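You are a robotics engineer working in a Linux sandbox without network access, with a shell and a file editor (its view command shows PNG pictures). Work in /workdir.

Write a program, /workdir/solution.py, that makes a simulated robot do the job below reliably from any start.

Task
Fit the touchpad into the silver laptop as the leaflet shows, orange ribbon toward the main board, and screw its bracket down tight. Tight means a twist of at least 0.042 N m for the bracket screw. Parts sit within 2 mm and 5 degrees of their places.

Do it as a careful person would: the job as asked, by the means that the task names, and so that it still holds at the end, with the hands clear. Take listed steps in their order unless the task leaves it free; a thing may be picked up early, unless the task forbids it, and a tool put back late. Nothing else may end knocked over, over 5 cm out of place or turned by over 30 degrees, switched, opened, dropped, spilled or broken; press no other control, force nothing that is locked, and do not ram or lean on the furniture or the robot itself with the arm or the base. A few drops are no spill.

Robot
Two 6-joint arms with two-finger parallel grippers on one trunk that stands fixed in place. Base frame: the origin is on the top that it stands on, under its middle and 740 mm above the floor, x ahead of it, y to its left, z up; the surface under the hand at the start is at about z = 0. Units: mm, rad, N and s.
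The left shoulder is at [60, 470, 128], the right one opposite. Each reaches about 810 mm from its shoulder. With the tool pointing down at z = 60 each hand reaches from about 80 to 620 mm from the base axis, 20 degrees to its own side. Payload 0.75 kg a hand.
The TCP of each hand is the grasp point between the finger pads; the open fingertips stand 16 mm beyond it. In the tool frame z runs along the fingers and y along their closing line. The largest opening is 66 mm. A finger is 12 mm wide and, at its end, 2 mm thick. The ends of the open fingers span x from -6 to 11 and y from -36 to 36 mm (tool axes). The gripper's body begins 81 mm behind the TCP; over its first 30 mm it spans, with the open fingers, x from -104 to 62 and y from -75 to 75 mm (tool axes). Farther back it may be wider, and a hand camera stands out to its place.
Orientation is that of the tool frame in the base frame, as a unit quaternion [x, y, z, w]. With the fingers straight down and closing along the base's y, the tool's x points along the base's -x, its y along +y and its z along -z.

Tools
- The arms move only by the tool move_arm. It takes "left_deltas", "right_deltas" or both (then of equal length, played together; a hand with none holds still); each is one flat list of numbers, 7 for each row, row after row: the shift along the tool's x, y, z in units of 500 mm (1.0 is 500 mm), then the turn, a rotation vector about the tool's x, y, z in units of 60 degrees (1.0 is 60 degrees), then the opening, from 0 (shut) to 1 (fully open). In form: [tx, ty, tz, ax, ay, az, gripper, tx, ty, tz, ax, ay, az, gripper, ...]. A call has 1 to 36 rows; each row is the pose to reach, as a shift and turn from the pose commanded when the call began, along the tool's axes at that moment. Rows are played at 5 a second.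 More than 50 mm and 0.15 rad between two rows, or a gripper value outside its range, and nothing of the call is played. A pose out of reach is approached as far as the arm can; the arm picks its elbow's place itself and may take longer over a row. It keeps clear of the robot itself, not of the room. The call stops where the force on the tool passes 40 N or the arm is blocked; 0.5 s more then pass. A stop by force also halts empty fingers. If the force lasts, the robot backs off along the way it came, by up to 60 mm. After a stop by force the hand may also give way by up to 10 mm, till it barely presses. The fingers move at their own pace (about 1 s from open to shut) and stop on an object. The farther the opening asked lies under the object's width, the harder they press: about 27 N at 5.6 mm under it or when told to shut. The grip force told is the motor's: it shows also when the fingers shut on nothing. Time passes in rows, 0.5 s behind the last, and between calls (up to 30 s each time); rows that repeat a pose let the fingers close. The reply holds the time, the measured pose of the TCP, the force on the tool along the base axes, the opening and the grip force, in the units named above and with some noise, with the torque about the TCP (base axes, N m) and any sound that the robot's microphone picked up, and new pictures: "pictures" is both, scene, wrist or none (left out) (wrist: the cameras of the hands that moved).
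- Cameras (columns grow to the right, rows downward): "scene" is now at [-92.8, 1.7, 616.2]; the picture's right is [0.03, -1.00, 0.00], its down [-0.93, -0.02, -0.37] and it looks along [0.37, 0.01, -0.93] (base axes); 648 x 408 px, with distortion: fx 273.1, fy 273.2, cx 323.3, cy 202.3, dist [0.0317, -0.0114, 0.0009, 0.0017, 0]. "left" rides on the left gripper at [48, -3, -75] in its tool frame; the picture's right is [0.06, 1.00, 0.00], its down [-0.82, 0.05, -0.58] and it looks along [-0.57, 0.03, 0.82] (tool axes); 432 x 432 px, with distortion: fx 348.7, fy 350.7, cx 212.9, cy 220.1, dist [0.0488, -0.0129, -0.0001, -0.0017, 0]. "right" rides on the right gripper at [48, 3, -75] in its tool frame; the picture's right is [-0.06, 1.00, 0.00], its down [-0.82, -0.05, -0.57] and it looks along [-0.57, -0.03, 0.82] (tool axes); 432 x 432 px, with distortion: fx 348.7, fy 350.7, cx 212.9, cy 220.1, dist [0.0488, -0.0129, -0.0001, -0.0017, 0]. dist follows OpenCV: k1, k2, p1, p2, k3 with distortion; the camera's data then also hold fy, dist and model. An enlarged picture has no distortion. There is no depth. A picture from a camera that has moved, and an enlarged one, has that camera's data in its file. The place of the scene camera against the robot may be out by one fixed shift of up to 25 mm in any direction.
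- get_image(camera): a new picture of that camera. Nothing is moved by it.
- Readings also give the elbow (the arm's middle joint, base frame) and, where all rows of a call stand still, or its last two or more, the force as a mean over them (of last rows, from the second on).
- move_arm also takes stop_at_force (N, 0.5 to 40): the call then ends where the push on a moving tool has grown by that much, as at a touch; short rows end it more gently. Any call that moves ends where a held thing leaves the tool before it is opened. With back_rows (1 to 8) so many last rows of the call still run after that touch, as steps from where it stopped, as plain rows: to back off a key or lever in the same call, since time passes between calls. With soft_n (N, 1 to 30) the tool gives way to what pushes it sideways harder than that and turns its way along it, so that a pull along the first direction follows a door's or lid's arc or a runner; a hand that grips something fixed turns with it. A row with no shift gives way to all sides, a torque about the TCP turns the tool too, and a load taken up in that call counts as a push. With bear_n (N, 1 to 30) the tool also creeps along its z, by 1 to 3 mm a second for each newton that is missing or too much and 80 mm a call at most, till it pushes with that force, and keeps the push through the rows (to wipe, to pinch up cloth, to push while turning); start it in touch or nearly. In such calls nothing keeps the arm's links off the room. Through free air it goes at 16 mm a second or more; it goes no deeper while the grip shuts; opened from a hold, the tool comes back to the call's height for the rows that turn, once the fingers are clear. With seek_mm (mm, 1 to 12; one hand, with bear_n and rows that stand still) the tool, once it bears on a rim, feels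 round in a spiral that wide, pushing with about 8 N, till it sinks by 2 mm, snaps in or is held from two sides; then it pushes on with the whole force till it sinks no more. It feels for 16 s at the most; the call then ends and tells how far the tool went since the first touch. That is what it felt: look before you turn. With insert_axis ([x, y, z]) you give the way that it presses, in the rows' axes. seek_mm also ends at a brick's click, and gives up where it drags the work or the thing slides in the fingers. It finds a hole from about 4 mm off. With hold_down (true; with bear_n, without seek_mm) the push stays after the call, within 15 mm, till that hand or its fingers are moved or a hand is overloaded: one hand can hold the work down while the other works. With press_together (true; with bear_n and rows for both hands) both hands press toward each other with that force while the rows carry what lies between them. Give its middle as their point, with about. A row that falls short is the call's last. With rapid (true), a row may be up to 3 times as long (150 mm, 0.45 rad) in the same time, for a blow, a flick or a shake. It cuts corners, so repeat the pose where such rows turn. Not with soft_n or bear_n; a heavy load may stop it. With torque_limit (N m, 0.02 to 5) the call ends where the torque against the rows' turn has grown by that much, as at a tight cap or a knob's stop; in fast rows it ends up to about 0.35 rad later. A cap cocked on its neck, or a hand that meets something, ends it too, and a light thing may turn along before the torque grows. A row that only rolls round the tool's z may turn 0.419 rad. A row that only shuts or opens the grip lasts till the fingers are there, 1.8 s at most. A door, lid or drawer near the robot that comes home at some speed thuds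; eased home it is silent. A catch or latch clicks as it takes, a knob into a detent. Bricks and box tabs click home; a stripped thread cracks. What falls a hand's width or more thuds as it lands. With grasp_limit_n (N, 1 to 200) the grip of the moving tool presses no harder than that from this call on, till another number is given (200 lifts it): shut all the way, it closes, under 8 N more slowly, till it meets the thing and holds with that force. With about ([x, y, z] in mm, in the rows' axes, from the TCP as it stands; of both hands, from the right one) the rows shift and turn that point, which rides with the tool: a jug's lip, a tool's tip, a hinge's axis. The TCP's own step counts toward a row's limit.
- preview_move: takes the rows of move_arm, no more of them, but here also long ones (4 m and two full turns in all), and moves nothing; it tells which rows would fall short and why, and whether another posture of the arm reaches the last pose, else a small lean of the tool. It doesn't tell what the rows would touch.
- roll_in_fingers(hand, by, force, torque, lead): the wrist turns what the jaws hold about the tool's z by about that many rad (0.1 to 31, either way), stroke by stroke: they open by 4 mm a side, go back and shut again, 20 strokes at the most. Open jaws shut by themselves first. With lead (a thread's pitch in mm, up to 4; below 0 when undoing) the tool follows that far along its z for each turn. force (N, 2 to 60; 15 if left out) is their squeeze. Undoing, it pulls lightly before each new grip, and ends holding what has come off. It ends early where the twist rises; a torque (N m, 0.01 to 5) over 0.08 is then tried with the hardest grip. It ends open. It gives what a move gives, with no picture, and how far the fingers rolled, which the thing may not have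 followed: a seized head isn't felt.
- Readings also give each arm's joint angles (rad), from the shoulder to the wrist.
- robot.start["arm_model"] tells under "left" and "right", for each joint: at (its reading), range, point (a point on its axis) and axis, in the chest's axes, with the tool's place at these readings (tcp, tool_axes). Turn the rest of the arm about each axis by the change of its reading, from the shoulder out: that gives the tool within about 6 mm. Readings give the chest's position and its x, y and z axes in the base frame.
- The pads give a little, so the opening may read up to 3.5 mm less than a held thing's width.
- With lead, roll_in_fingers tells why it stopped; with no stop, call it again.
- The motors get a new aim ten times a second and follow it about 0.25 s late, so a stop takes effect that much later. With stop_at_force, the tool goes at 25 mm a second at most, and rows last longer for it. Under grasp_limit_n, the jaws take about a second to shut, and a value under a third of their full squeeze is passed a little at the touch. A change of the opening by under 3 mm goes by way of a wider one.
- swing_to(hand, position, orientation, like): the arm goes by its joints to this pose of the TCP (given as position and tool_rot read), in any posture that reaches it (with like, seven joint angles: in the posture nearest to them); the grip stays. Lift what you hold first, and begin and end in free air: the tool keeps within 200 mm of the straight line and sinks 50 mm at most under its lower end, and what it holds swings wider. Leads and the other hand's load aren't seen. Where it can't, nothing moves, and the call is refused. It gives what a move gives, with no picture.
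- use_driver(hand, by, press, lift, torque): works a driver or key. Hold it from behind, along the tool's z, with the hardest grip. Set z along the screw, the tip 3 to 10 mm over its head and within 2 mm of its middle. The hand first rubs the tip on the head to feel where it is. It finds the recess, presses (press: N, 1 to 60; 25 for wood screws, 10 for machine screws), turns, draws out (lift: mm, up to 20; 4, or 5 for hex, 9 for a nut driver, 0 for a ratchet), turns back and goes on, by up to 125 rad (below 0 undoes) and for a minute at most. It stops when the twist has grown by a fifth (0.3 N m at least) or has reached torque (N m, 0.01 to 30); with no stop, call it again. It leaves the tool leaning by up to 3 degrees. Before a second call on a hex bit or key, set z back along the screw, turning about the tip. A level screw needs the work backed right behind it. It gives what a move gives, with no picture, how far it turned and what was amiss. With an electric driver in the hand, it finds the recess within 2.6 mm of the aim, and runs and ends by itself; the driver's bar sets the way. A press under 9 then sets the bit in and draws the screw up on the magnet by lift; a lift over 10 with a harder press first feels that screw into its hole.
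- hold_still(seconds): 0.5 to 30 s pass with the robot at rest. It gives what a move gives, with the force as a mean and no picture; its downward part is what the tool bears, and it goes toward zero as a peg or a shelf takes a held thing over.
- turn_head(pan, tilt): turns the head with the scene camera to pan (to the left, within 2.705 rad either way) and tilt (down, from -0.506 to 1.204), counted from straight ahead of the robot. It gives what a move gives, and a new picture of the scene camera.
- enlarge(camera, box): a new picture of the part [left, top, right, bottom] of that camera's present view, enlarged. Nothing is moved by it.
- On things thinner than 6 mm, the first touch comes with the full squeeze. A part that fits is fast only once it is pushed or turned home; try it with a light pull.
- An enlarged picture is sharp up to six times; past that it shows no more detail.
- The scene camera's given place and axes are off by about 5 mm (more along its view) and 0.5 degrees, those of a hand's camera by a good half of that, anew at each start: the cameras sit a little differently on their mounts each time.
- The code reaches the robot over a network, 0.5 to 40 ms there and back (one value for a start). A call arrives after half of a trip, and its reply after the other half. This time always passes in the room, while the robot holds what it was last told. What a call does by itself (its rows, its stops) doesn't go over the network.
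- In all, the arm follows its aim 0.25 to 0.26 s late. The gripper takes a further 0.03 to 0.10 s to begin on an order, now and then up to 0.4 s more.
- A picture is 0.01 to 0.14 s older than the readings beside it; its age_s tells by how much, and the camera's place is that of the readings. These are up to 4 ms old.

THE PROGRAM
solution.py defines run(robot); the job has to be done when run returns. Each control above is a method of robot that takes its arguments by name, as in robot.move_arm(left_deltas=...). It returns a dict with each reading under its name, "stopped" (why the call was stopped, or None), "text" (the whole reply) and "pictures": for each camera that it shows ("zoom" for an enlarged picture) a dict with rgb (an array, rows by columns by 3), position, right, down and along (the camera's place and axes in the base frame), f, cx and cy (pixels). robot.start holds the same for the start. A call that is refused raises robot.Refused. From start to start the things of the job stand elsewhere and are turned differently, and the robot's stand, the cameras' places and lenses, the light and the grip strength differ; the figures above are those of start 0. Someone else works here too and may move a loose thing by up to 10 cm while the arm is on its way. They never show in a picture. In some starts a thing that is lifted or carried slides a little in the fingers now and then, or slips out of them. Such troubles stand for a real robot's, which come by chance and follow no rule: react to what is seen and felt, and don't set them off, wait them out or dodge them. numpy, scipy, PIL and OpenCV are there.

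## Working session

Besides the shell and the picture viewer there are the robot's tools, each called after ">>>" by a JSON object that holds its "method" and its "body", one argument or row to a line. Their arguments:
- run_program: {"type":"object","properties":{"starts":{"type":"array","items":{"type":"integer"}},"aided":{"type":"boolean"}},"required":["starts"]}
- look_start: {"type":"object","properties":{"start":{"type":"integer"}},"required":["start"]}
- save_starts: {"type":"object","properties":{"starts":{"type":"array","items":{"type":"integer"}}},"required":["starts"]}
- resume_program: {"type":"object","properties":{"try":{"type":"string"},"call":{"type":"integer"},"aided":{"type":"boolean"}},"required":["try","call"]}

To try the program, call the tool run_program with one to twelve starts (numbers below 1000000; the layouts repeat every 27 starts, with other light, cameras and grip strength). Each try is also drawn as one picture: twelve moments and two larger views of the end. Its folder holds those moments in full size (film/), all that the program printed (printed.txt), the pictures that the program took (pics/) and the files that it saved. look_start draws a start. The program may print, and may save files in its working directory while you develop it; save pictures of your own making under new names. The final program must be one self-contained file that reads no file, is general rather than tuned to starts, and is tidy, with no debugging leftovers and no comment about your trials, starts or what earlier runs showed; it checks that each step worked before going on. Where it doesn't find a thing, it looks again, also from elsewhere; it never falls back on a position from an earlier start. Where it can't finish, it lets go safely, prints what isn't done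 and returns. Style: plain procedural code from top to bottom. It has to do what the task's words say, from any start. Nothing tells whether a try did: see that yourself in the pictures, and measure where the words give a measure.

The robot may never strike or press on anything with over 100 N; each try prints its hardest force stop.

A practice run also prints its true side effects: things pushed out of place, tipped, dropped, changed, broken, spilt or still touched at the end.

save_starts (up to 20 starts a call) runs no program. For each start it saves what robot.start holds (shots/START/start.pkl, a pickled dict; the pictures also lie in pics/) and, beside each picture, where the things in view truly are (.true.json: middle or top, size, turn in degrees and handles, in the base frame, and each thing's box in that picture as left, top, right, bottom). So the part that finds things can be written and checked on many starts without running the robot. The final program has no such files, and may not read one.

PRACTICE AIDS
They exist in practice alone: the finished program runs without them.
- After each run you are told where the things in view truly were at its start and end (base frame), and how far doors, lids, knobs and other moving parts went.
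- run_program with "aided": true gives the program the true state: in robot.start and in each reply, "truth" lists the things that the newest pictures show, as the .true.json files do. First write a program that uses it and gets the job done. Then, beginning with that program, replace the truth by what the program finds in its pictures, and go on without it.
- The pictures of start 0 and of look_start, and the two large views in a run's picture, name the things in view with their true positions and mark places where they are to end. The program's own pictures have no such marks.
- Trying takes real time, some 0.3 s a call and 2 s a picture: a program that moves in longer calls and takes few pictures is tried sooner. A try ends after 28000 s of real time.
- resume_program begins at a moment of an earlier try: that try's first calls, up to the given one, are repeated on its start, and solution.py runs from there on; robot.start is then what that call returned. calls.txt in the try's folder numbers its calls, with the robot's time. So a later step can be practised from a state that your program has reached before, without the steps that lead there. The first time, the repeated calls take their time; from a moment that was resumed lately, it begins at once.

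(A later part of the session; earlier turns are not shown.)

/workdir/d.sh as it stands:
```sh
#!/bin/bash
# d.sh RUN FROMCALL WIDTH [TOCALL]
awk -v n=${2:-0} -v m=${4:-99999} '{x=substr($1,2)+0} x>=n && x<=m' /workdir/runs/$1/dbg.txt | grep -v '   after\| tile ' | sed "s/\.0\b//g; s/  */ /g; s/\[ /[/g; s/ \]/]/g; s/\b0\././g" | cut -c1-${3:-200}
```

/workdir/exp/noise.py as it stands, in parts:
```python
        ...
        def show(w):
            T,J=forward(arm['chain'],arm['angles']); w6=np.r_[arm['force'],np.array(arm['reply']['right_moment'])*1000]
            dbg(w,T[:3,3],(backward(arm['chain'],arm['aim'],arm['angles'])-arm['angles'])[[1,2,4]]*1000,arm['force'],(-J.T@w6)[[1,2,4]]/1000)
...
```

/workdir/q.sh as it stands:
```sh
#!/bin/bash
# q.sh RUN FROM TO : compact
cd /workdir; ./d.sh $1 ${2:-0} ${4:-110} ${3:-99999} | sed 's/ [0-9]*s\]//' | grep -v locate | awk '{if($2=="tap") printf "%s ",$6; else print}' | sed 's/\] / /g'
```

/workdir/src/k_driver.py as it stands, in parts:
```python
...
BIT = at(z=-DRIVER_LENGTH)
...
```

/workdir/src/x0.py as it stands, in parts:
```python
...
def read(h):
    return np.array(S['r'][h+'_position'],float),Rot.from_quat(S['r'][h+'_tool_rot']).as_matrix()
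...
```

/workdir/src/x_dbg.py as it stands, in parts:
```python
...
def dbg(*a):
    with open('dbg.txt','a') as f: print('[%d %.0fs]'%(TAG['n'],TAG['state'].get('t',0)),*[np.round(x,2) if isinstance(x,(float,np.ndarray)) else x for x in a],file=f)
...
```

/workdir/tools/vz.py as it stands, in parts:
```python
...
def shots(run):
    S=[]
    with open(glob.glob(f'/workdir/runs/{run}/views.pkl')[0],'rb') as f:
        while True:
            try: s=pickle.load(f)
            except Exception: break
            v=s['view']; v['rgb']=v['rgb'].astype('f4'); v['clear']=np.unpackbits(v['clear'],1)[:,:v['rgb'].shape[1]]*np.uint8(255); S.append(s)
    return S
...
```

View /tmp/a.png

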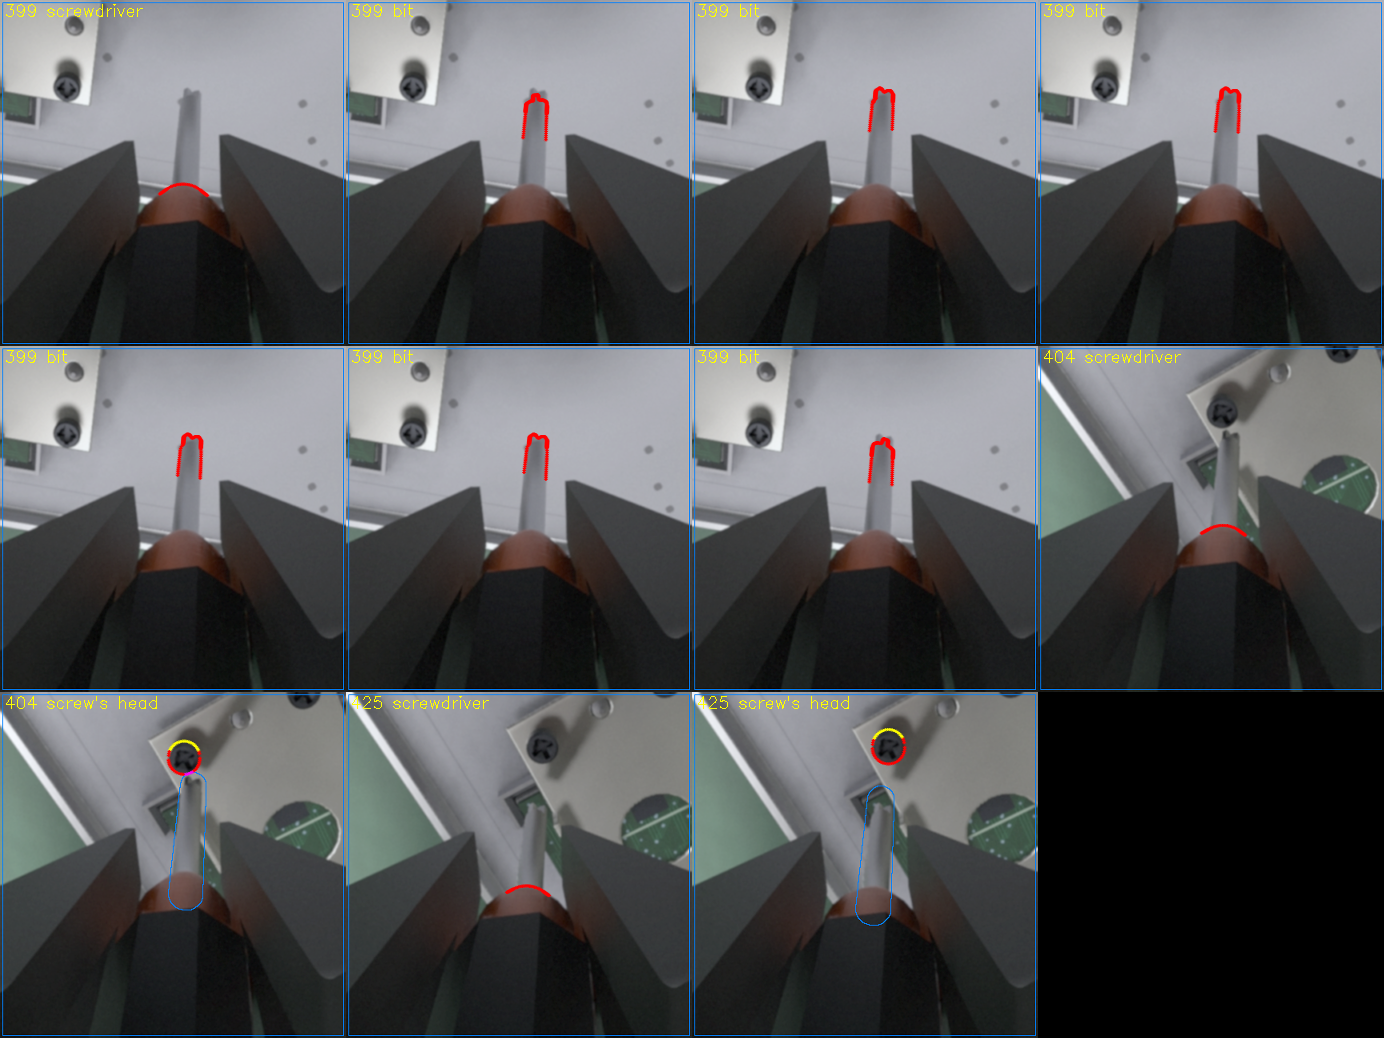

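```bash
cd /workdir; python3 - <<'E'
import glob,re
for d in sorted(glob.glob('runs/066_start*'),key=lambda s:int(s.split('start')[1])):
    L=open(d+'/dbg.txt').read().split('\n')
    out=[];i0=[i for i,l in enumerate(L) if 'STEP tighten screw 1' in l][0]
    pre=[l.split(']')[2].split()[0] for l in L[:i0] if ' pressed ' in l]
    for i,l in enumerate(L):
        if 'FOUND BIT' in l:
            v=re.findall(r'-?\d+\.\d*',l.split('BIT')[1]); 
            taps=[]
            for m in L[i+1:]:
                if ' tap ' in m:
                    p=m.split(' tap ')[1].split()[0]
                    if p=='-4' and any(t[0]!='-4' for t in taps): break
                    taps.append((p,re.findall(r'-?\d+\.\d*',m.split('[')[2])[2]))
            st=[m for m in L[i+1:] if 'STROKE' in m][:1]
            out.append('b(%.1f,%.1f) c(%.1f,%.1f) f%s t%s'%(float(v[1]),float(v[2]),float(v[4]),float(v[5]),taps[-1][1] if taps else '',st[0].split()[3] if st else ''))
    print(d[9:],' '.join(pre),'\n    ',' | '.join(out))
E
```

```text
start4 0.21 -0.22 -0.02 -0.01 
     b(0.3,1.1) c(0.4,-0.6) f1.6 t5.96 | b(0.4,1.2) c(0.3,-0.8) f1.55 t5.58 | b(0.5,1.3) c(0.3,-1.0) f2.06 t5.49 | b(0.5,1.4) c(0.3,-1.0) f1.22 t5.65
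start42 0.04 -0.07 0.1 -0.56 
     b(0.1,0.3) c(0.4,0.1) f2. t5.7 | b(0.1,0.5) c(0.5,0.0) f1.4 t5.71 | b(0.2,0.5) c(0.5,-0.0) f2.06 t5.94 | b(0.2,0.7) c(0.6,-0.2) f1.13 t5.99
start43 -0.06 0.26 0.05 -0.54 
     b(-0.8,0.2) c(0.2,-0.2) f1.63 t5.9 | b(-0.7,0.3) c(0.3,-0.3) f1.53 t5.35 | b(-0.6,0.4) c(0.2,-0.4) f1.65 t5.97 | b(-0.6,0.6) c(0.2,-0.5) f1.5 t5.71
start44 0.23 -0.14 0.17 -0.25 
     b(-0.8,1.4) c(0.6,-1.0) f1.87 t5.6 | b(-0.5,1.6) c(0.5,-1.2) f1.37 t5.85 | b(-0.3,1.6) c(0.5,-1.2) f1.76 t5.69 | b(-0.2,1.7) c(0.5,-1.4) f1.58 t5.89
start45 -0.55 -1.25 -0.71 -1.1 
     b(-1.6,0.4) c(0.5,-0.2) f1.16 t5.76 | b(-1.5,1.0) c(0.4,-0.7) f0.68 t5.86 | b(-1.2,1.2) c(0.4,-0.8) f1. t5.78 | b(-1.1,1.4) c(0.5,-1.0) f0.5 t5.84
start46 -1.44 -1.24 -2.04 -2.06 
     b(-0.8,-0.1) c(0.3,0.0) f0.14 t5.5 | b(-0.9,0.1) c(0.4,0.0) f0.15 t5.92 | b(-0.8,0.2) c(0.5,-0.2) f-0.13 t5.41 | b(-0.8,0.6) c(0.5,-0.5) f0.41 t5.77
start47 0.31 0.55 0.14 -0.44 
     b(-0.9,2.0) c(2.1,-1.6) f4.17 t2.75
start48 0.29 -0.81 0.31 -0.0 
     b(-2.3,0.2) c(0.6,-0.1) f2.35 t5.66 | b(-2.3,0.7) c(0.5,-0.7) f1.42 t5.8 | b(1.9,1.1) c(0.3,-1.0) f2.01 t5.85 | b(3.7,0.7) c(0.2,-0.5) f1.65 t5.61
start49 0.19 -0.51 -0.04 -0.44 
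     b(-0.1,0.3) c(0.4,-0.1) f1.52 t5.87 | b(2.2,0.1) c(0.2,-0.1) f1.31 t5.66 | b(2.5,-0.0) c(0.2,0.1) f1.44 t5.76 | b(2.6,-0.0) c(0.3,0.1) f1.34 t5.7
start50 0.13 -0.26 0.22 -1.1 
     b(-1.4,1.2) c(0.4,-0.9) f2.17 t5.56 | b(-1.3,1.5) c(0.5,-1.1) f1.24 t5.34 | b(-1.1,1.7) c(0.5,-1.3) f2.12 t5.73 | b(-1.0,2.1) c(0.6,-1.5) f1.15 t5.58
start51 -0.44 -1.06 -1.33 -1.22 
     b(-1.7,-1.4) c(2.0,1.4) f3.03 t5.47 | b(3.8,2.5) c(0.4,-2.2) f1.29 t4.56 | b(3.7,2.2) c(0.3,-2.0) f0.65 t5.77 | b(3.8,2.0) c(0.2,-1.9) f1.36 t5.58 | b(3.8,1.9) c(0.2,-1.9) f0.49 t5.83
start52 -0.06 -0.59 -0.38 -0.27 
     b(-1.3,1.8) c(0.6,-1.2) f1.7 t5.79 | b(-1.2,2.1) c(0.6,-1.6) f1.49 t5.65 | b(-1.1,2.2) c(0.5,-1.7) f1.36 t5.9 | b(-1.0,2.3) c(0.6,-1.9) f1.4 t5.8
```

```bash
cd /workdir; cat > s.sh <<'X'
#!/bin/bash
# s.sh RUNGLOB : strokes in brief
cd /workdir; python3 - "$@" <<'E'
import glob,re,sys
for d in sorted(sum((glob.glob('runs/'+a) for a in sys.argv[1:]),[]),key=lambda s:int(re.findall(r'start(\d+)',s)[0])):
    L=open(d+'/dbg.txt').read().split('\n'); o=''; on=False; taps=0; last=None; pr=None
    for l in L:
        v=[float(x) for x in re.findall(r'-?\d+\.\d*',l)]
        if 'FOUND BIT' in l: on=True; o+='\n  %s F(%.1f,%.1f c%.1f)'%(l.split()[0][1:],v[1],v[2],v[4]); last=v[1]; taps=0
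        elif not on: continue
        elif ' tap ' in l: taps+=1
        elif '] bit ' in l:
            if abs(v[0]-last)>.4: o+=' <%s x%.1f>'%(l.split()[0][1:],v[0])
            last=v[0]
        elif 'pressed' in l: pr=v
        elif 'STROKE' in l:
            w=l.split(']')[3].split(); a=float(w[1])
            o+=' %d%s'%(taps,'T' if w[2]=='True' else '+' if a>2.5 else 'h' if a>-2.6 else 'x(%.1f)'%(pr[0]**2+pr[1]**2)**.5 if pr else 'X'); taps=0; pr=None
            if (v[1]**2+v[2]**2)**.5>1.3 and a>-2.6: o+='!%.1f'%(v[1]**2+v[2]**2)**.5
        elif 'TROUBLE' in l: o+=' TROUBLE:'+l.split('TROUBLE')[1][12:50]
        elif 'RESEAT' in l: o+=' RESEAT'
    print(d[5:],o)
E
X
chmod +x s.sh; ./s.sh '066_*'
```

```text
066_start4 
  461 F(0.3,1.1 c0.4) 9+ 1+ 1+ 1+ 1+ 1+ 1T 6T
  550 F(0.4,1.2 c0.3) 9+ 2+ 3+ 2+ 3x(1.4) 4+ 2+ 1T 4T
  650 F(0.5,1.3 c0.3) 11+ 1+ 1+ 2+ 2+ 1+ 1T 5T
  741 F(0.5,1.4 c0.3) 8+ 1+ 5+ 1+ 9X 8+!1.4 1+ 1T 5T
066_start42 
  392 F(0.1,0.3 c0.4) 10+ 1+ 1+ 1+ 1+ 2+ 1T 9T 6T
  496 F(0.1,0.5 c0.5) 10+ 1+ 1+ 1+ 2+ 1+ 1T 6T
  581 F(0.2,0.5 c0.5) 9+ 1+ 2+ 1+ 2+ 1+ 1T 5T
  667 F(0.2,0.7 c0.6) 10+ 1+ 1+ 1+ 1+ 1+ 1T 5T
066_start43 
  383 F(-0.8,0.2 c0.2) 8+ 1+ 1+ 1+ 2+ 1+ 1T 7T
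  469 F(-0.7,0.3 c0.3) 10+ 1+ 1+ 1+ 2+ 4+ 1T 5T
  563 F(-0.6,0.4 c0.2) 9+ 1+ 1+ 1+ 1+ 1+ 1T 6T
  647 F(-0.6,0.6 c0.2) 7+ 1+ 1+ 1+ 1+ 1+ 1T 5T
066_start44 
  401 F(-0.8,1.4 c0.6) 7+ 1+ 1+ 2+ 1+ 1+ 1T 7T
  485 F(-0.5,1.6 c0.5) 7+ 1+ 1+ 1+ 1+ 1+ 1T 6T
  567 F(-0.3,1.6 c0.5) 7+ 1+ 1+ 1+ 1+ 1+ 1T 5T
  650 F(-0.2,1.7 c0.5) 7+ 1+ 1+ 1+ 1+ 1+ 1T 5T
066_start45 
  373 F(-1.6,0.4 c0.5) 9+ 1+ 1+ 1+ 1+ 1+ 1T 7T
  461 F(-1.5,1.0 c0.4) 9+ 1+ 1+ 1+ 1+ 1+ 1T 8T 7T 5T
  573 F(-1.2,1.2 c0.4) 8+ 1+ 1+ 1+ 1+ 1+ 1T 5T
  655 F(-1.1,1.4 c0.5) 8+ 1+ 1+ 1+ 1+ 1+ 1T 6T
066_start46 
  455 F(-0.8,-0.1 c0.3) 8+ 1+ 3+ 1+ 2+ 1+ 1T 7T
  547 F(-0.9,0.1 c0.4) 9+ 1+ 2+ 1+ 1+ 1+ 1T 6T 10T
  651 F(-0.8,0.2 c0.5) 16+ 1+ 1+ 2+ 2+ 1+ 1T 6T
  746 F(-0.8,0.6 c0.5) 8+ 2+ 1+ 1+ 1+ 2+ 1T 6T
066_start47 
  399 F(-0.9,2.0 c2.1) 13T <425 x-3.3> 11x(1.8) <442 x-4.0> 8x(1.8) 8x(0.6) 6x(1.6) 8x(0.6) 7x(0.9) 6x(1.4) TROUBLE: the screwdriver was not seen in the f TROUBLE: the screwdriver was not seen in the f TROUBLE: the screwdriver was not seen in the f TROUBLE: the screwdriver was not seen in the f TROUBLE: the screwdriver was not seen in the f TROUBLE:back the screwdriver was not seen in t TROUBLE:back the hand felt nothing firm under  TROUBLE:back the screwdriver did not go into i TROUBLE:back row 1 steps farther than a row ca TROUBLE:back the screwdriver was not seen in t
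066_start48 
  375 F(-2.3,0.2 c0.6) 8+ 1+ 1+ 1+ 1+ 1+ 1T 12T 9T 4T
  495 F(-2.3,0.7 c0.5) 8+ 1+ 1+ 1+ <538 x1.4> 9X 4+ 1+ 1T 6T
  594 F(1.9,1.1 c0.3) <599 x3.7> 7+!2.8 1+ 1+ 2+ 2+!2.8 2T!5.4 7h 3h 1T
  695 F(3.7,0.7 c0.2) 8+ 1+ 2+ 2+ 2+ 2+ 1+ 1T 5T
066_start49 
  394 F(-0.1,0.3 c0.4) 9+ 1+ 4x(2.0) <433 x1.8> 5+ 1+ 2+ 1+ 1T 6T
  494 F(2.2,0.1 c0.2) 8+ 2+ 1+ 4+ 1+ 1+ 2T 7T
  583 F(2.5,-0.0 c0.2) 10+ 1+ 2+ 2+ 1+ 1+ 2T 6T
  673 F(2.6,-0.0 c0.3) 8+ 1+ 3+ 1+ 1+ 1+ 1T 4T
066_start50 
  360 F(-1.4,1.2 c0.4) 10+ 1+ 1+ 1+ 1+ 1+ 1T 6T
  445 F(-1.3,1.5 c0.5) 8+ 2+ 3+ 2+ 1+ 5+ 1T 6T
  538 F(-1.1,1.7 c0.5) 7+ 2+ 1+ 1+ 2+ 1+ 1T 6T 9T
  638 F(-1.0,2.1 c0.6) 8+ 1+ 1+ 2+ 1+ 2+ 3T 11T 5T
066_start51 
  351 F(-1.7,-1.4 c2.0) 8+!3.4 <371 x-0.9> 1+!3.2 <379 x2.8> 1+!7.4 1+!7.0 2T!6.1 15X 12X 14X 12X 12X 12X 13X 12X 13X 12X 14X 14X 12X TROUBLE: a screw does not get tight
  645 F(3.8,2.5 c0.4) 9h 1h 2h 9X 5h 1h 1T
  728 F(3.7,2.2 c0.3) 8T 9+ 1+ 2+ 1+ 8x(1.4) 6x(1.5) 4x(1.8) 12x(1.9) 12X 6x(1.6) 5+ 1+ 1T 6T
  934 F(3.8,2.0 c0.2) 8+ 2+ 1+ 3+ 1+ 1+ 1T 12T 5T
  1043 F(3.8,1.9 c0.2) 10+ 1+ 1+ 1+ 1+ 1T 9+ 1T 5T
066_start52 
  393 F(-1.3,1.8 c0.6) 9+ 1+ 1+ 2+ 1+ 1+ 1T 6T
  484 F(-1.2,2.1 c0.6) 8+ 2+ 1+ 1+ 1+ 1+ 1T 5T
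  568 F(-1.1,2.2 c0.5) 9+ 2+ 2+ 1+ 1+ 2+ 1T 7T
  662 F(-1.0,2.3 c0.6) 8+ 1+ 1+ 1+ 1+ 1+ 1T 5T
```

```bash
cd /workdir; for s in 4 42 43 47 48 49 51; do echo "== $s"; ./d.sh 066_start$s 0 120 | grep -A1 'palm\|grab screwdriver' | grep 'palm\|grab' | sed 's/ [0-9]*s\]//'; ./d.sh 066_start$s 0 120 | grep ' held ' | awk '{printf "%s ",$4} END{print ""}' | tr -d '['; done; ./q.sh 066_start48 528 545; ./q.sh 066_start49 420 436
```

```text
== 4
[453 palm 0 [.38 -.47 .58 .03 -.11 -.09] [.7 -.9 5.2]
[454 palm 2 [.32 1.35 .86 .43 -.39 -.11] [2.2 1.7 11.1]
[455 grab screwdriver 12.2 [1.15 -.06 -91.8 -.42 -.34 -.]
'stopped 'stopped 2.41 2.67 1.82 1.69 1.93 1.88 1.94 1.93 
== 42
[383 palm 0 [.43 .43 1.13 -. -.22 .21] [-.2 -.2 7.4]
[384 palm 2 [2.21 1.71 .65 .51 -.43 .01] [-2.2 -1.9 12.5]
[385 grab screwdriver 12.3 [-.54 1.48 -91.83 .44 .24 .01]
2.1 1.85 2.89 2.73 1.38 1.41 .75 -.01 
== 43
[376 palm 0 [-.05 .44 .81 .21 -.1 -.26] [-1. -1.8 5.]
[377 palm 2 [1.41 1.3 .56 .42 -.56 -.11] [. -1.1 8.6]
[378 grab screwdriver 12.2 [.08 -.21 -91.89 -.16 -.21 -.05]
2.57 2.04 2.74 2.55 2.35 2.39 1. .88 
== 47
[391 palm 0 [.68 -.15 .95 -.2 -.22 -.26] [-.3 -.4 6.3]
[392 palm 2 [1.57 .83 .98 .14 -.29 -.02] [-2.9 -1. 13.4]
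[393 grab screwdriver 12.2 [-.78 .65 -91.61 .16 -.31 .01]
2.3 2.15 1.87 1.71 1.66 1.61 2.26 1.87 .98 
== 48
[367 palm 0 [1. -.23 .81 .11 -.18 -.12] [.6 .7 5.1]
[368 palm 2 [.99 -.14 .72 .12 -.17 .07] [.5 -.5 7.2]
[369 grab screwdriver 12.3 [-.8 .13 -91.69 -.09 -.24 -.12]
2.38 2.08 1.26 1.04 1.04 1.3 2.57 2.6 
== 49
[387 palm 0 [-.21 .37 .41 .02 -.14 .31] [.8 -.1 5.1]
[388 palm 2 [.06 .52 .36 .26 -.07 .02] [.5 .1 7.8]
[389 grab screwdriver 12.1 [.12 .13 -92.14 -.05 -.07 .14]
1.74 1.49 1.77 1.57 1.54 1.44 1.19 1.1 
== 51
[342 palm 0 [-.13 .96 1. .3 -.17 .03] [1.5 .8 7.6]
[343 palm 2 [1.78 1.6 .6 .66 -.45 .04] [-1.7 .7 12.6]
[344 grab screwdriver 12.4 [-.59 .05 -91.91 -.31 -.5 .28]
2.18 1.96 .9 .91 2.26 1.83 .77 .64 
[530 bit [-2.35 .76 43.47 [.54 -.74 -92.49]
-2.38 [532 pressed [-.44 .64 -2.47 [.5 1.4 17.7 .21
[533 STROKE 4.46 [-.63 .18 1.68 [-.5 -.7 10.1 .24 2.79 False .04 12.3 [154, -29, 15 y16 t0
[538 bit [1.41 .94 43.5 [.54 -.74 -92.49]
.11 .06 -.16 .24 .11 .13 . [423 bit [.11 .31 43.5 [.43 -.07 -92.5]
-.12 -.11 -.11 -.53 [428 pressed [-.66 -1.87 -2.34 [-1.7 -14.2 9.6 1.3
[428 STROKE 4.98 [-.66 -1.87 2.64 [-1.7 -14.2 9.6 1.3 -2.71 False .02 11.7 [125, 87, 16 y-78 t0
[433 bit [1.81 .23 43.49 [.43 -.07 -92.5]
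3.29 3.91 -.18 
```

```bash
cd /workdir; python3 - <<'E'
from tools.vz import *
S=[s for s in shots('066_start47') if s['n'] in (442,521,530,556) and s['name']=='screwdriver']
S+=[s for s in shots('066_start48') if s['n'] in (530,538,599,695) and s['name']=='screwdriver']
S+=[s for s in shots('066_start51') if s['n'] in (351,371,379,645) and s['name']=='screwdriver']
show(S,4,0.8,gamma=.7)
E
```

```text
(no output)
```

View /tmp/a.png

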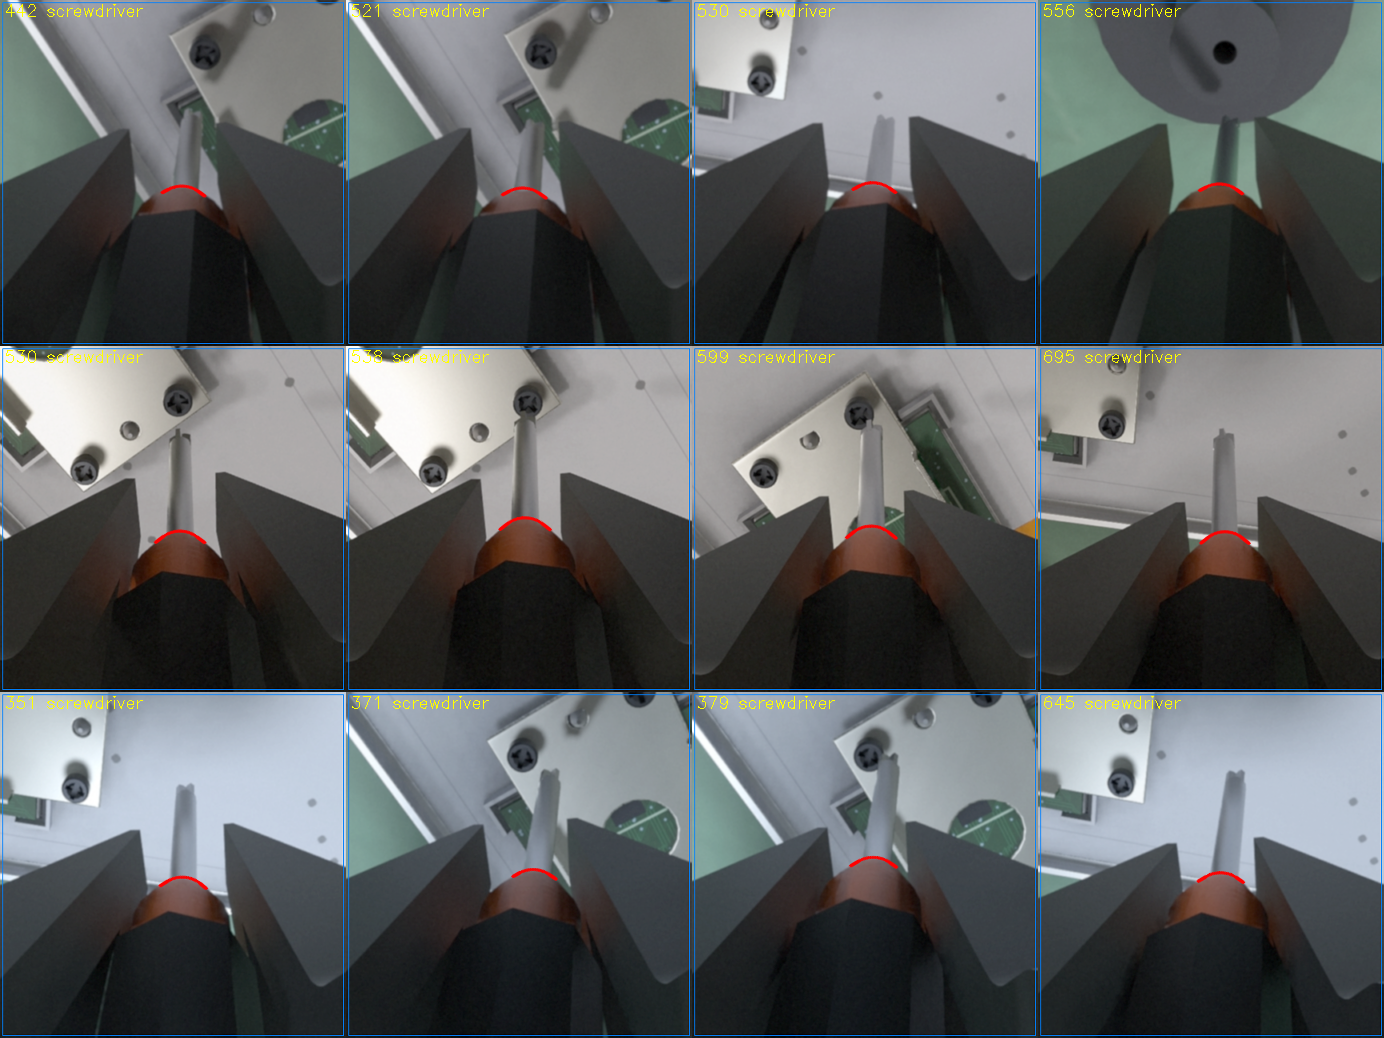

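```bash
cd /workdir; ./d.sh 066_start47 505 150 534 | grep 'locate screwd'; cat src/b_vision.py
```

```text
[509 684s] locate screwdriver 1 .61 [. . -. -.03 .04 -.] @ [113.83 95.1 163.32]
[521 704s] locate screwdriver 1 .59 [. . -. .01 .01 -.] @ [114.19 95.37 164.32]
[528 710s] locate screwdriver 1 .59 [. . -. -.06 .05 .] @ [137.82 -46.48 182.32]
[530 710s] locate screwdriver 1 .48 [. . -. .06 .1 -.01] @ [137.81 -46.55 182.22]
[532 711s] locate screwdriver 1 .54 [. . -. -.04 .04 -.] @ [137.82 -46.61 182.12]
[534 712s] locate screwdriver 1 .54 [. . -. -.02 .02 -.] @ [137.8 -46.67 182.11]
# ---------------------------------------------------------------- finding outlines in pictures
#
# An outline is an array with one row for each edge point: its place (3), the edge's direction (3), the way out
# of the shape (3), the colour mix that is greater inside than outside (3) and the height of the wall below it.

LIGHT = np.array([1, 1, 1]) / 3
WARM = np.array([1.0, 0, -1.0])
BRASS = np.array([0.5, 0, -1.0])
GREEN = np.array([-1.0, 2.0, -1.0])
ANY = np.zeros(3)


def line(a, b, colour, wall=0.0, step=1.5):
    """An edge from a to b, with the inside on its left."""
    a, b = np.array(a, float), np.array(b, float)
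    count = max(1, round(norm(b - a) / step))
    along = (b - a) / norm(b - a)
    places = a + np.outer((np.arange(count) + 0.5) / count, b - a)
    return np.c_[places, np.tile(np.r_[along, along[1], -along[0], 0, colour, wall], (count, 1))]


def rectangle(x0, x1, y0, y1, z, colour, wall=0.0, cut=0.7, step=1.5):
    sides = [((x0 + cut, y0), (x1 - cut, y0)), ((x1, y0 + cut), (x1, y1 - cut)),
             ((x1 - cut, y1), (x0 + cut, y1)), ((x0, y1 - cut), (x0, y0 + cut))]
    return np.vstack([line((*a, z), (*b, z), colour, wall, step) for a, b in sides])


def circle(x, y, z, radius, colour, wall=0.0, count=24, hole=False):
    a = np.arange(count) * 2 * np.pi / count
    out = np.c_[np.cos(a), np.sin(a), 0 * a]
    along = np.c_[-np.sin(a), np.cos(a), 0 * a]
    sign = -1 if hole else 1
    return np.c_[out * radius + (x, y, z), sign * along, sign * out, np.tile(np.r_[colour, wall], (count, 1))]


def seen_from(eye, points):
    return (points - eye)[:, :2] / (eye - points)[:, 2:]


def silhouette(corners, eye, colour, hiders=(), step=1.0):
    """The outline that a convex body shows to an eye above it, where other convex bodies don't cover it."""
    hull = corners[ConvexHull(seen_from(eye, corners)).vertices]
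    outline = np.vstack([line(a, b, colour, step=step) for a, b in zip(hull, np.roll(hull, 1, 0))])
    outline[:, 6:9] = outline[:, :3] - corners.mean(0)
    for hider in hiders:
        sides = ConvexHull(seen_from(eye, hider)).equations
        outline = outline[(seen_from(eye, outline[:, :3]) @ sides[:, :2].T + sides[:, 2] > 0).any(1)]
    return outline


def moved(outline, T):
    turned = [outline[:, k:k + 3] @ T[:3, :3].T for k in (3, 6)]
    return np.hstack([apply(T, outline[:, :3]), *turned, outline[:, 9:]])


def project(view, points):
    """Pixels and depths of points that are given in the frame in which the view has its pose."""
    local = apply(inv(view["pose"]), points)
    depth = np.maximum(local[..., 2], 1.0)
    return local[..., :2] / depth[..., None] * view["f"] + (view["cx"], view["cy"]), depth


def on_plane(view, pixel, z):
    ray = view["pose"][:3, :3] @ ((pixel[0] - view["cx"]) / view["f"], (pixel[1] - view["cy"]) / view["f"], 1)
    return view["pose"][:3, 3] + ray * (z - view["pose"][2, 3]) / ray[2]


def sample(image, pixels, border=cv2.BORDER_REPLICATE):
    grid = np.clip(pixels, -1e4, 1e4).astype(np.float32)
    if grid.ndim == 2:
        return cv2.remap(image, grid[None], None, cv2.INTER_LINEAR, borderMode=border)[0]
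    return cv2.remap(image, grid, None, cv2.INTER_LINEAR, borderMode=border)


def make_view(picture, camera):
    rgb = cv2.GaussianBlur(np.asarray(picture["rgb"], np.float32), (0, 0), 0.8)
    clear = np.zeros(rgb.shape[:2], np.uint8)
    clear[3:-3, 3:-3] = 255
    return dict(rgb=rgb, clear=clear, pose=camera, f=picture["f"], cx=picture["cx"], cy=picture["cy"])


def hide(view, corners, margin=2):
    """Marks what lies behind a convex body as not seen."""
    hull = cv2.convexHull(np.clip(project(view, corners)[0], -3e4, 3e4).round().astype(np.int32))
    cv2.fillPoly(view["clear"], [hull], 0)
    cv2.polylines(view["clear"], [hull], True, 0, 2 * int(margin) + 1)


def is_clear(view, pixels):
    return sample(view["clear"], pixels, cv2.BORDER_CONSTANT) == 255


def outward(along, out):
    normals = along[:, ::-1] * (1, -1) / (np.linalg.norm(along, axis=1)[:, None] + 1e-9)
    return normals * np.where((normals * out).sum(1) < 0, -1, 1)[:, None]


def lay_out(view, outline, T):
    """Where an outline at pose T shows: points, pixels, outward normals, doubt (pixels) and what is in sight.

    Where the wall under an edge faces the camera, the edge may show anywhere on that wall."""
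    points = outline[:, :3].copy()
    pixels = project(view, apply(T, points))[0]
    along = project(view, apply(T, points + 0.05 * outline[:, 3:6]))[0] - pixels
    out = project(view, apply(T, points + 0.05 * outline[:, 6:9]))[0] - pixels
    normals = outward(along, out)
    foot = project(view, apply(T, points - np.outer(outline[:, 12], (0, 0, 1))))[0]
    doubt = np.maximum(((foot - pixels) * normals).sum(1), 0) / 2
    points[:, 2] -= (doubt > 0) * outline[:, 12] / 2
    pixels = project(view, apply(T, points))[0]
    return points, pixels, normals, doubt, is_clear(view, pixels)


def find_edges(view, pixels, normals, colours, reach, least=0.03):
    """Looks along each normal for the step in colour; gives its distance in pixels, nan where there is none."""
    steps = np.arange(-np.ceil(reach) - 1.5, np.ceil(reach) + 1.6, 0.5)
    spots = pixels[:, None] + normals[:, None] * steps[:, None]
    side = normals[:, None, ::-1] * (1, -1)
    rgb = sum(sample(view["rgb"], spots + k * side) for k in (-1, 0, 1)) / 3
    fall = (rgb[:, :-4] - rgb[:, 4:]) / 2
    fall = np.where(colours.any(1)[:, None], (fall * colours[:, None]).sum(2), np.sqrt((fall ** 2).mean(2)))
    steps = steps[2:-2]
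    contrast = fall / (rgb.mean(2)[:, 2:-2] + 20) * is_clear(view, spots[:, 2:-2])
    peak = (fall[:, 1:-1] >= fall[:, :-2]) & (fall[:, 1:-1] > fall[:, 2:]) & (contrast[:, 1:-1] > least)
    merit = peak * np.sqrt(np.abs(contrast[:, 1:-1])) * np.exp(-0.7 * (steps[1:-1] / reach) ** 2)
    rows, best = np.arange(len(pixels)), merit.argmax(1) + 1
    a, b, c = fall[rows, best - 1], fall[rows, best], fall[rows, best + 1]
    found = steps[best] + 0.25 * (a - c) / np.minimum(a - 2 * b + c, -1e-6)
    return np.where(merit.max(1) > 0, found, np.nan)


def fit(sights, T, slack, reach=3.0, prior=None):
    """Moves a thing from pose T onto its edges in the sights (view, outline), looking up to reach (mm) away.

    slack tells how far the pose may lie from the prior, along and about its own axes (mm, rad). Gives the
    pose, the share of the points in sight that met an edge, and the pose's information matrix."""
    prior = T if prior is None else prior
    stiffness = np.diag(1 / np.square(slack))
    share, information = 0.0, stiffness
    for shrink in (1, 0.7, 0.4, 0.2, 0.1, 0):
        matches, in_sight = [], 0
        for view, outline in sights:
            points, pixels, normals, doubt, seen = lay_out(view, outline, T)
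            if seen.sum() < 3:
                continue
            scale = view["f"] / np.median(project(view, apply(T, points[seen]))[1])
            span = max(2.5, 0.15 * scale, reach * shrink * scale)
            seen &= doubt < span
            if not seen.any():
                continue
            in_sight += seen.sum()
            offset = find_edges(view, pixels[seen], normals[seen], outline[seen, 9:12], span)
            use = np.flatnonzero(seen)[np.isfinite(offset)]
            target = (pixels[use] * normals[use]).sum(1) + offset[np.isfinite(offset)]
            noise = np.hypot(max(0.35, 0.04 * scale, reach * shrink * scale / 4), doubt[use])
            matches.append((view, points[use], normals[use], target, noise))
        if sum(len(match[1]) for match in matches) < 8:
            return T, 0.0, stiffness
        for _ in range(4):
            slopes, misses = [], []
            for view, points, normals, target, noise in matches:
                M = inv(view["pose"]) @ T
                local = apply(M, points)
                flat = local[:, :2] / local[:, 2:]
                pull = np.c_[normals, -(normals * flat).sum(1)] * view["f"] / local[:, 2:] @ M[:3, :3]
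                slopes.append(np.c_[pull, np.cross(points, pull)] / noise[:, None])
                misses.append((target - ((flat * view["f"] + (view["cx"], view["cy"])) * normals).sum(1)) / noise)
            slopes, misses = np.vstack(slopes), np.concatenate(misses)
            weighted = slopes.T / (1 + (misses / 2.5) ** 2) ** 2
            information = weighted @ slopes / 4 + stiffness
            home = gap(np.eye(4), inv(T) @ prior)
            step = np.linalg.solve(information, weighted @ misses / 4 + stiffness @ home)
            T = T @ pose(step[:3], step[3:])
        share = (np.abs(misses) < 2.5).sum() / max(in_sight, 20)
    return T, float(share), information


def doubled(x, y):
    """Directions at twice their angle, so that opposite ones agree."""
    return np.stack([x * x - y * y, 2 * x * y], -1)


def search(view, outline, T, radius, yaws, cell=1.0):
    """The pose in the plane of T, within radius and at one of the yaws, where the outline matches best; its score."""
    size = int(np.hypot(*outline[:, :2].T).max() / cell * 1.15) + 3
    half = size + int(radius / cell)
    x, y = np.meshgrid(*[np.arange(-half, half + 1) * cell] * 2)
    pixels, depth = project(view, apply(T, np.dstack([x, y, 0 * x])))
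    soft = cv2.GaussianBlur(view["rgb"], (0, 0), max(0.3, 0.4 * cell * view["f"] / max(depth[half, half], 50)))
    flat = cv2.GaussianBlur(np.log(sample(soft, pixels) + 20), (0, 0), 1.5)
    clear = cv2.erode(is_clear(view, pixels).astype(np.uint8), np.ones((3, 3), np.uint8))
    dy, dx = np.gradient(flat, axis=(0, 1))
    fields = []
    for colour in np.unique(outline[:, 9:12], axis=0):
        slope = np.dstack([dx @ colour, dy @ colour]) if colour.any() else doubled(dx, dy).mean(2)
        slope *= (clear / (np.linalg.norm(slope, axis=2) + (0.04 if colour.any() else 0.04 ** 2)))[..., None]
        fields.append((colour.any(), (outline[:, 9:12] == colour).all(1), slope.astype(np.float32)))
    eye = apply(inv(T), view["pose"][:3, 3])
    best = (-np.inf, T)
    for yaw in yaws:
        rays = apply(at(yaw=yaw), [outline[:, :3] + 0.05 * way for way in (0, outline[:, 3:6], outline[:, 6:9])]) - eye
        points, along, out = (eye - rays * eye[2] / rays[..., 2:])[..., :2]
        out = outward(along - points, out - points)
        cells = np.clip((points / cell).round().astype(int) + size, 0, 2 * size)
        score = 0
        for signed, chosen, slope in fields:
            stamp = np.zeros((2 * size + 1, 2 * size + 1, 2), np.float32)
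            np.add.at(stamp, (cells[chosen, 1], cells[chosen, 0]), (-out if signed else doubled(*out.T))[chosen])
            score = score + cv2.matchTemplate(slope, stamp, cv2.TM_CCORR) / len(outline)
        _, top, _, (column, row) = cv2.minMaxLoc(score)
        if top > best[0]:
            best = (top, T @ at((column + size - half) * cell, (row + size - half) * cell, 0, yaw))
    return best[1], best[0]
```

```bash
cd /workdir; python3 - <<'E'
import glob,re
for d in sorted(glob.glob('runs/066_start*')+glob.glob('runs/063_start*'),key=lambda s:int(s.split('start')[1])):
    L=open(d+'/dbg.txt').read().split('\n'); o=''
    for i,l in enumerate(L):
        if 'grab touchpad' in l or 'grab bracket' in l:
            nm=l.split()[3]; o+=' | '+nm[:3]
            for m in L[i+1:]:
                if 'lower' in m: break
                if 'TROUBLE' in m: o+=' SLIP'; break
                if 'locate '+nm in m:
                    v=[float(x) for x in re.findall(r'-?\d+\.\d*',m.split('[')[2])[:6]]
                    o+=' %.1f/%.1f°'%(sum(x*x for x in v[:3])**.5,sum(x*x for x in v[3:])**.5)
    print(d[5:],o)
E
```

```text
066_start4  | tou SLIP | tou SLIP | tou SLIP | tou 1.1/0.6° 0.1/0.1° | bra 0.1/0.4° 0.2/0.1°
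063_start30  | tou SLIP | tou 0.4/1.9° 0.0/0.0° | tou SLIP | tou 0.1/0.4° 0.0/0.0° | bra 3.6/8.6° 0.8/0.5°
063_start34  | tou 0.1/0.1° 0.0/0.1° | bra 0.1/0.2° 0.2/0.2°
063_start35  | tou 0.1/0.2° 0.0/0.1° | bra 0.4/0.3° 0.1/0.1°
063_start36  | tou 0.3/0.2° 0.0/0.1° | bra 0.3/0.2° 0.2/0.2°
063_start37  | tou 0.1/0.2° 0.0/0.0° | bra 0.3/0.4° 0.1/0.1°
063_start38  | tou 0.5/0.4° 0.1/0.1° | bra 0.9/0.1° 0.1/0.1°
063_start39  | tou 0.2/0.1° 0.0/0.0° | bra 0.7/0.6° 0.1/0.0°
063_start40  | tou 0.2/0.2° 0.0/0.1° | bra 0.5/0.6° 0.4/0.4°
063_start41  | tou 0.5/0.4° 0.0/0.0° | bra 0.8/0.2° 0.2/0.1°
066_start42  | tou 0.3/0.2° 0.1/0.0° | bra 0.4/0.2° 0.1/0.1°
063_start42  | tou 0.1/0.3° 0.0/0.1° | bra 0.2/0.3° 0.2/0.1°
066_start43  | tou 0.2/0.3° 0.0/0.1° | bra 0.2/0.2° 0.1/0.1°
066_start44  | tou 0.4/0.2° 0.0/0.1° | bra 0.9/12.8° 0.3/8.0°
066_start45  | tou 0.1/0.4° 0.0/0.0° | bra 0.3/0.1° 0.1/0.0°
066_start46  | tou 0.3/0.3° 0.0/0.1° | bra 0.2/0.5° 0.1/0.0°
066_start47  | tou 0.1/0.1° 0.0/0.1° | bra 4.5/0.6° 0.1/0.1°
066_start48  | tou 0.1/0.3° 0.0/0.1° | bra 0.3/0.4° 0.0/0.1°
066_start49  | tou 0.1/0.3° 0.0/0.1° | bra 1.7/11.0° 0.3/1.2°
066_start50  | tou 0.6/0.2° 0.0/0.0° | bra 0.3/0.2° 0.1/0.1°
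066_start51  | tou 0.3/0.2° 0.0/0.0° | bra 0.3/0.6° 0.1/0.1°
066_start52  | tou 0.4/0.2° 0.0/0.1° | bra 0.2/0.4° 0.0/0.1°
```

```bash
cd /workdir; for s in 42 45 48 50 51; do echo == $s;  ./d.sh 066_start$s 300 150 | grep 'STROKE.*True\|STEP tighten' | sed 's/ [0-9]*s\]//; s/STROKE//; s/True//' | cut -c1-110; done
```

```text
== 42
[366 STEP tighten screw 1 618
[458  3.05 [-.18 -.29] 2.25 [-1.4 -10.1 -2.4] .7 -1.32  .02 12.2 [125, 88, 14] y72 t0
[474  3.16 [-.28 .23] .66 [.2 -1.1 .4] .7 -2.58  -.04 12.2 [125, 88, 14] y52 t0
[487  3.11 [-.03 .52] .7 [.2 9.5 4.8] .59 -2.32  -.01 12.2 [125, 87, 14] y47 t0
[489 STEP tighten screw 2 938
[561  3.05 [.2 .38] .63 [.1 -.2 -1.1] .12 -1.01  -.09 12.2 [153, -28, 14] y48 t0
[574  3.14 [-.32 .32] .85 [-.7 -1.4 -1.1] .64 -2.27  .05 12.2 [153, -29, 14] y39 t0
[576 STEP tighten screw 3 1164
[647  3.26 [.19 .29] .72 [.5 .6 -.4] .49 -1.14  -.04 12.2 [153, 87, 14] y58 t0
[659  3 [.06 .04] .92 [. -.2 -.8] .51 -2.48  -.02 12.2 [151, 86, 14] y57 t0
[661 STEP tighten screw 4 1412
[731  3.32 [-.09 .43] .77 [-.1 1.9 1.1] .33 -.97  -.15 12.2 [124, -30, 14] y50 t0
[743  3.3 [-.22 .] .86 [-.9 -1.1 -2.3] .21 -2.29  .03 12.2 [125, -30, 14] y48 t0
== 45
[342 STEP tighten screw 1 626
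[439  3.09 [-.1 -.08] .73 [-.9 -3.6 -.4] .68 -2  0 12.2 [125, 88, 14] y55 t0
[453  2.93 [-.11 .49] .64 [.3 -2.4 -1.] .51 -1.82  -.01 12.2 [125, 88, 14] y48 t0
[455 STEP tighten screw 2 892
[524  3.19 [-.06 .36] 2 [-.8 -2.9 -.9] .09 -2.71  -.03 12.2 [153, -28, 14] y52 t0
[539  3.3 [.03 .35] 2.48 [-.2 -3.5 -1.1] .63 -2.73  -.04 12.2 [153, -28, 14] y52 t0
[553  3.33 [-.25 .15] .8 [.3 1.5 .3] .35 -1.89  -.01 12.2 [153, -28, 14] y42 t0
[565  3.25 [.02 .43] .89 [-.8 -5. -1.9] .48 -1.74  -.02 12.2 [153, -28, 14] y40 t0
[567 STEP tighten screw 3 1201
[636  3.1 [.17 .] .97 [-2.9 -14.6 -3.4] .72 -2  .02 12.2 [153, 89, 14] y51 t0
[648  3.27 [-.19 -.22] .77 [-2.2 -9.9 -2.8] .59 -1.8  .04 12.2 [153, 89, 14] y45 t0
[650 STEP tighten screw 4 1433
[718  3.17 [-.41 -.34] .94 [-1.4 -3.3 -1.2] .2 -2.13  .01 12.2 [125, -27, 14] y63 t0
[731  3.42 [-.1 .57] .95 [-.5 -3.9 -.9] .28 -1.92  .02 12.2 [125, -27, 14] y54 t0
== 48
[349 STEP tighten screw 1 594
[440  3.05 [-.53 .54] 2.2 [.1 -5.6 -1.4] .67 -1.78  .03 12.2 [125, 87, 14] y86 t0
[459  3.32 [-.62 .29] 2.32 [-1. -9.4 -2.9] .5 -2.62  .01 12.2 [125, 87, 14] y62 t0
[475  3.52 [-.44 .77] .89 [-1.6 -8.5 -4.7] .84 -2.4  -.07 12.2 [125, 87, 14] y45 t0
[486  3.23 [-.69 .93] 1.1 [-.4 -7.8 -2.2] .91 -2.16  -.03 12.2 [125, 87, 14] y43 t0
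[488 STEP tighten screw 2 933
[574  3.4 [-.47 .25] .73 [-.3 -1. -.8] .4 -1.19  -.12 12 [154, -29, 14] y62 t0
[587  3.02 [-.46 -.01] .59 [-1. -3.3 -2.7] .32 -2.53  .04 12 [154, -29, 14] y61 t0
[589 STEP tighten screw 3 1205
[651  3.62 [-4.46 -2.97] -.22 [-.2 -4.6 -1.5] .6 1.34  .04 11.6 [153, 86, 15] y146 t0
[684  3.05 [-.53 -.36] .69 [-1. -4.2 -2.2] .61 -1.32  -.06 11.6 [153, 85, 14] y83 t0
[687 STEP tighten screw 4 1516
[769  3.05 [-.04 -.19] .83 [-.8 -1.9 -1.8] .83 -1.43  .02 11.6 [126, -32, 14] y79 t0
[781  3.21 [-.39 .33] 1.42 [-1. -2. -1.1] .24 -2.54  -.02 11.6 [126, -32, 14] y64 t0
== 50
[336 STEP tighten screw 1 594
[425  3.05 [.31 -.17] .44 [-.5 -3.5 -.3] .49 -1.77  -.04 12.2 [125, 88, 14] y61 t0
[438  2.92 [.51 -.03] .39 [. -1.6 -.3] .79 -1.54  .03 12.2 [125, 88, 14] y53 t0
[440 STEP tighten screw 2 857
[517  3.05 [.14 .41] .72 [.6 2.5 -.7] .26 -1.61  -.11 12.2 [153, -28, 14] y40 t0
[530  3.12 [.17 .04] 1.69 [-1.4 -4.8 -.5] .28 -2.78  0 12.2 [153, -28, 14] y31 t0
[532 STEP tighten screw 3 1113
[602  3.06 [.35 -.13] .67 [. 2.3 -.1] .62 -1.6  -.04 12.2 [153, 89, 14] y43 t0
[615  3.06 [.35 .03] 2.12 [-1. -6.1 -1.3] .4 -2.81  -.05 12.3 [153, 88, 14] y35 t0
[631  3.27 [.25 -.16] .94 [. -5.7 -.9] .54 -2.75  .02 12.3 [153, 88, 14] y28 t0
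[633 STEP tighten screw 4 1383
[704  3.05 [.17 -.03] 2.15 [-.7 -3.4 -1.4] .29 -2.71  -.01 12.2 [125, -28, 14] y68 t0
[722  2.95 [.18 .28] .95 [-1. -2.4 -3.1] .4 -1.63  -.02 12.2 [125, -28, 14] y47 t0
[734  3.08 [.31 .06] .64 [-.2 -2.6 -1.6] .42 -1.19  0 12.2 [125, -28, 14] y34 t0
== 51
[325 STEP tighten screw 1 598
[405  3.69 [-2.73 -5.45] -1.81 [-1. -1.5 -.9] 1.18 .97  .01 11.8 [125, 87, 16] y21 t0
[721  3.05 [.23 .22] .63 [-.3 .1 .2] .93 .09  -.04 11.5 [124, 84, 14] y42 t0
[723 STEP tighten screw 2 1783
[743  5.77 [-.01 -.16] 4.77 [-1.3 -2.9 -.7] .89 -1.44  -.05 11.8 [153, -32, 17] y102 t0
[913  3.55 [.14 .01] 1.01 [-.4 1.6 .1] .97 .03  -.08 11.5 [153, -33, 14] y28 t0
[926  3.44 [-.76 -.46] 1.21 [-.6 -.6 -.3] .74 -1.25  -.04 11.5 [153, -33, 14] y23 t0
[928 STEP tighten screw 3 2310
[1002  3.05 [.53 .33] 2.19 [.9 3.8 1.2] .37 2.17  -.01 11.5 [151, 82, 14] y55 t0
[1022  3.25 [.29 .18] 1.1 [-.2 2.5 3.] .72 -1.63  -.09 11.8 [151, 82, 14] y36 t0
[1035  3.35 [-.01 .] .92 [.3 -.6 .1] 1.12 -1.38  -.01 11.5 [151, 82, 14] y34 t0
[1037 STEP tighten screw 4 2638
[1111  3.6 [-.18 .19] 2.52 [1. -1.1 -.5] 1.41 -1.32  -.04 11.5 [125, -34, 15] y46 t0
[1135  3.22 [.03 -.19] .66 [-.3 -2.4 -2.] .51 1.45  -.02 11.5 [125, -34, 14] y46 t0
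[1147  3.2 [-.16 -.15] 1.03 [-.3 -1.8 -1.7] .73 -1.55  .02 11.5 [125, -34, 14] y43 t0
```

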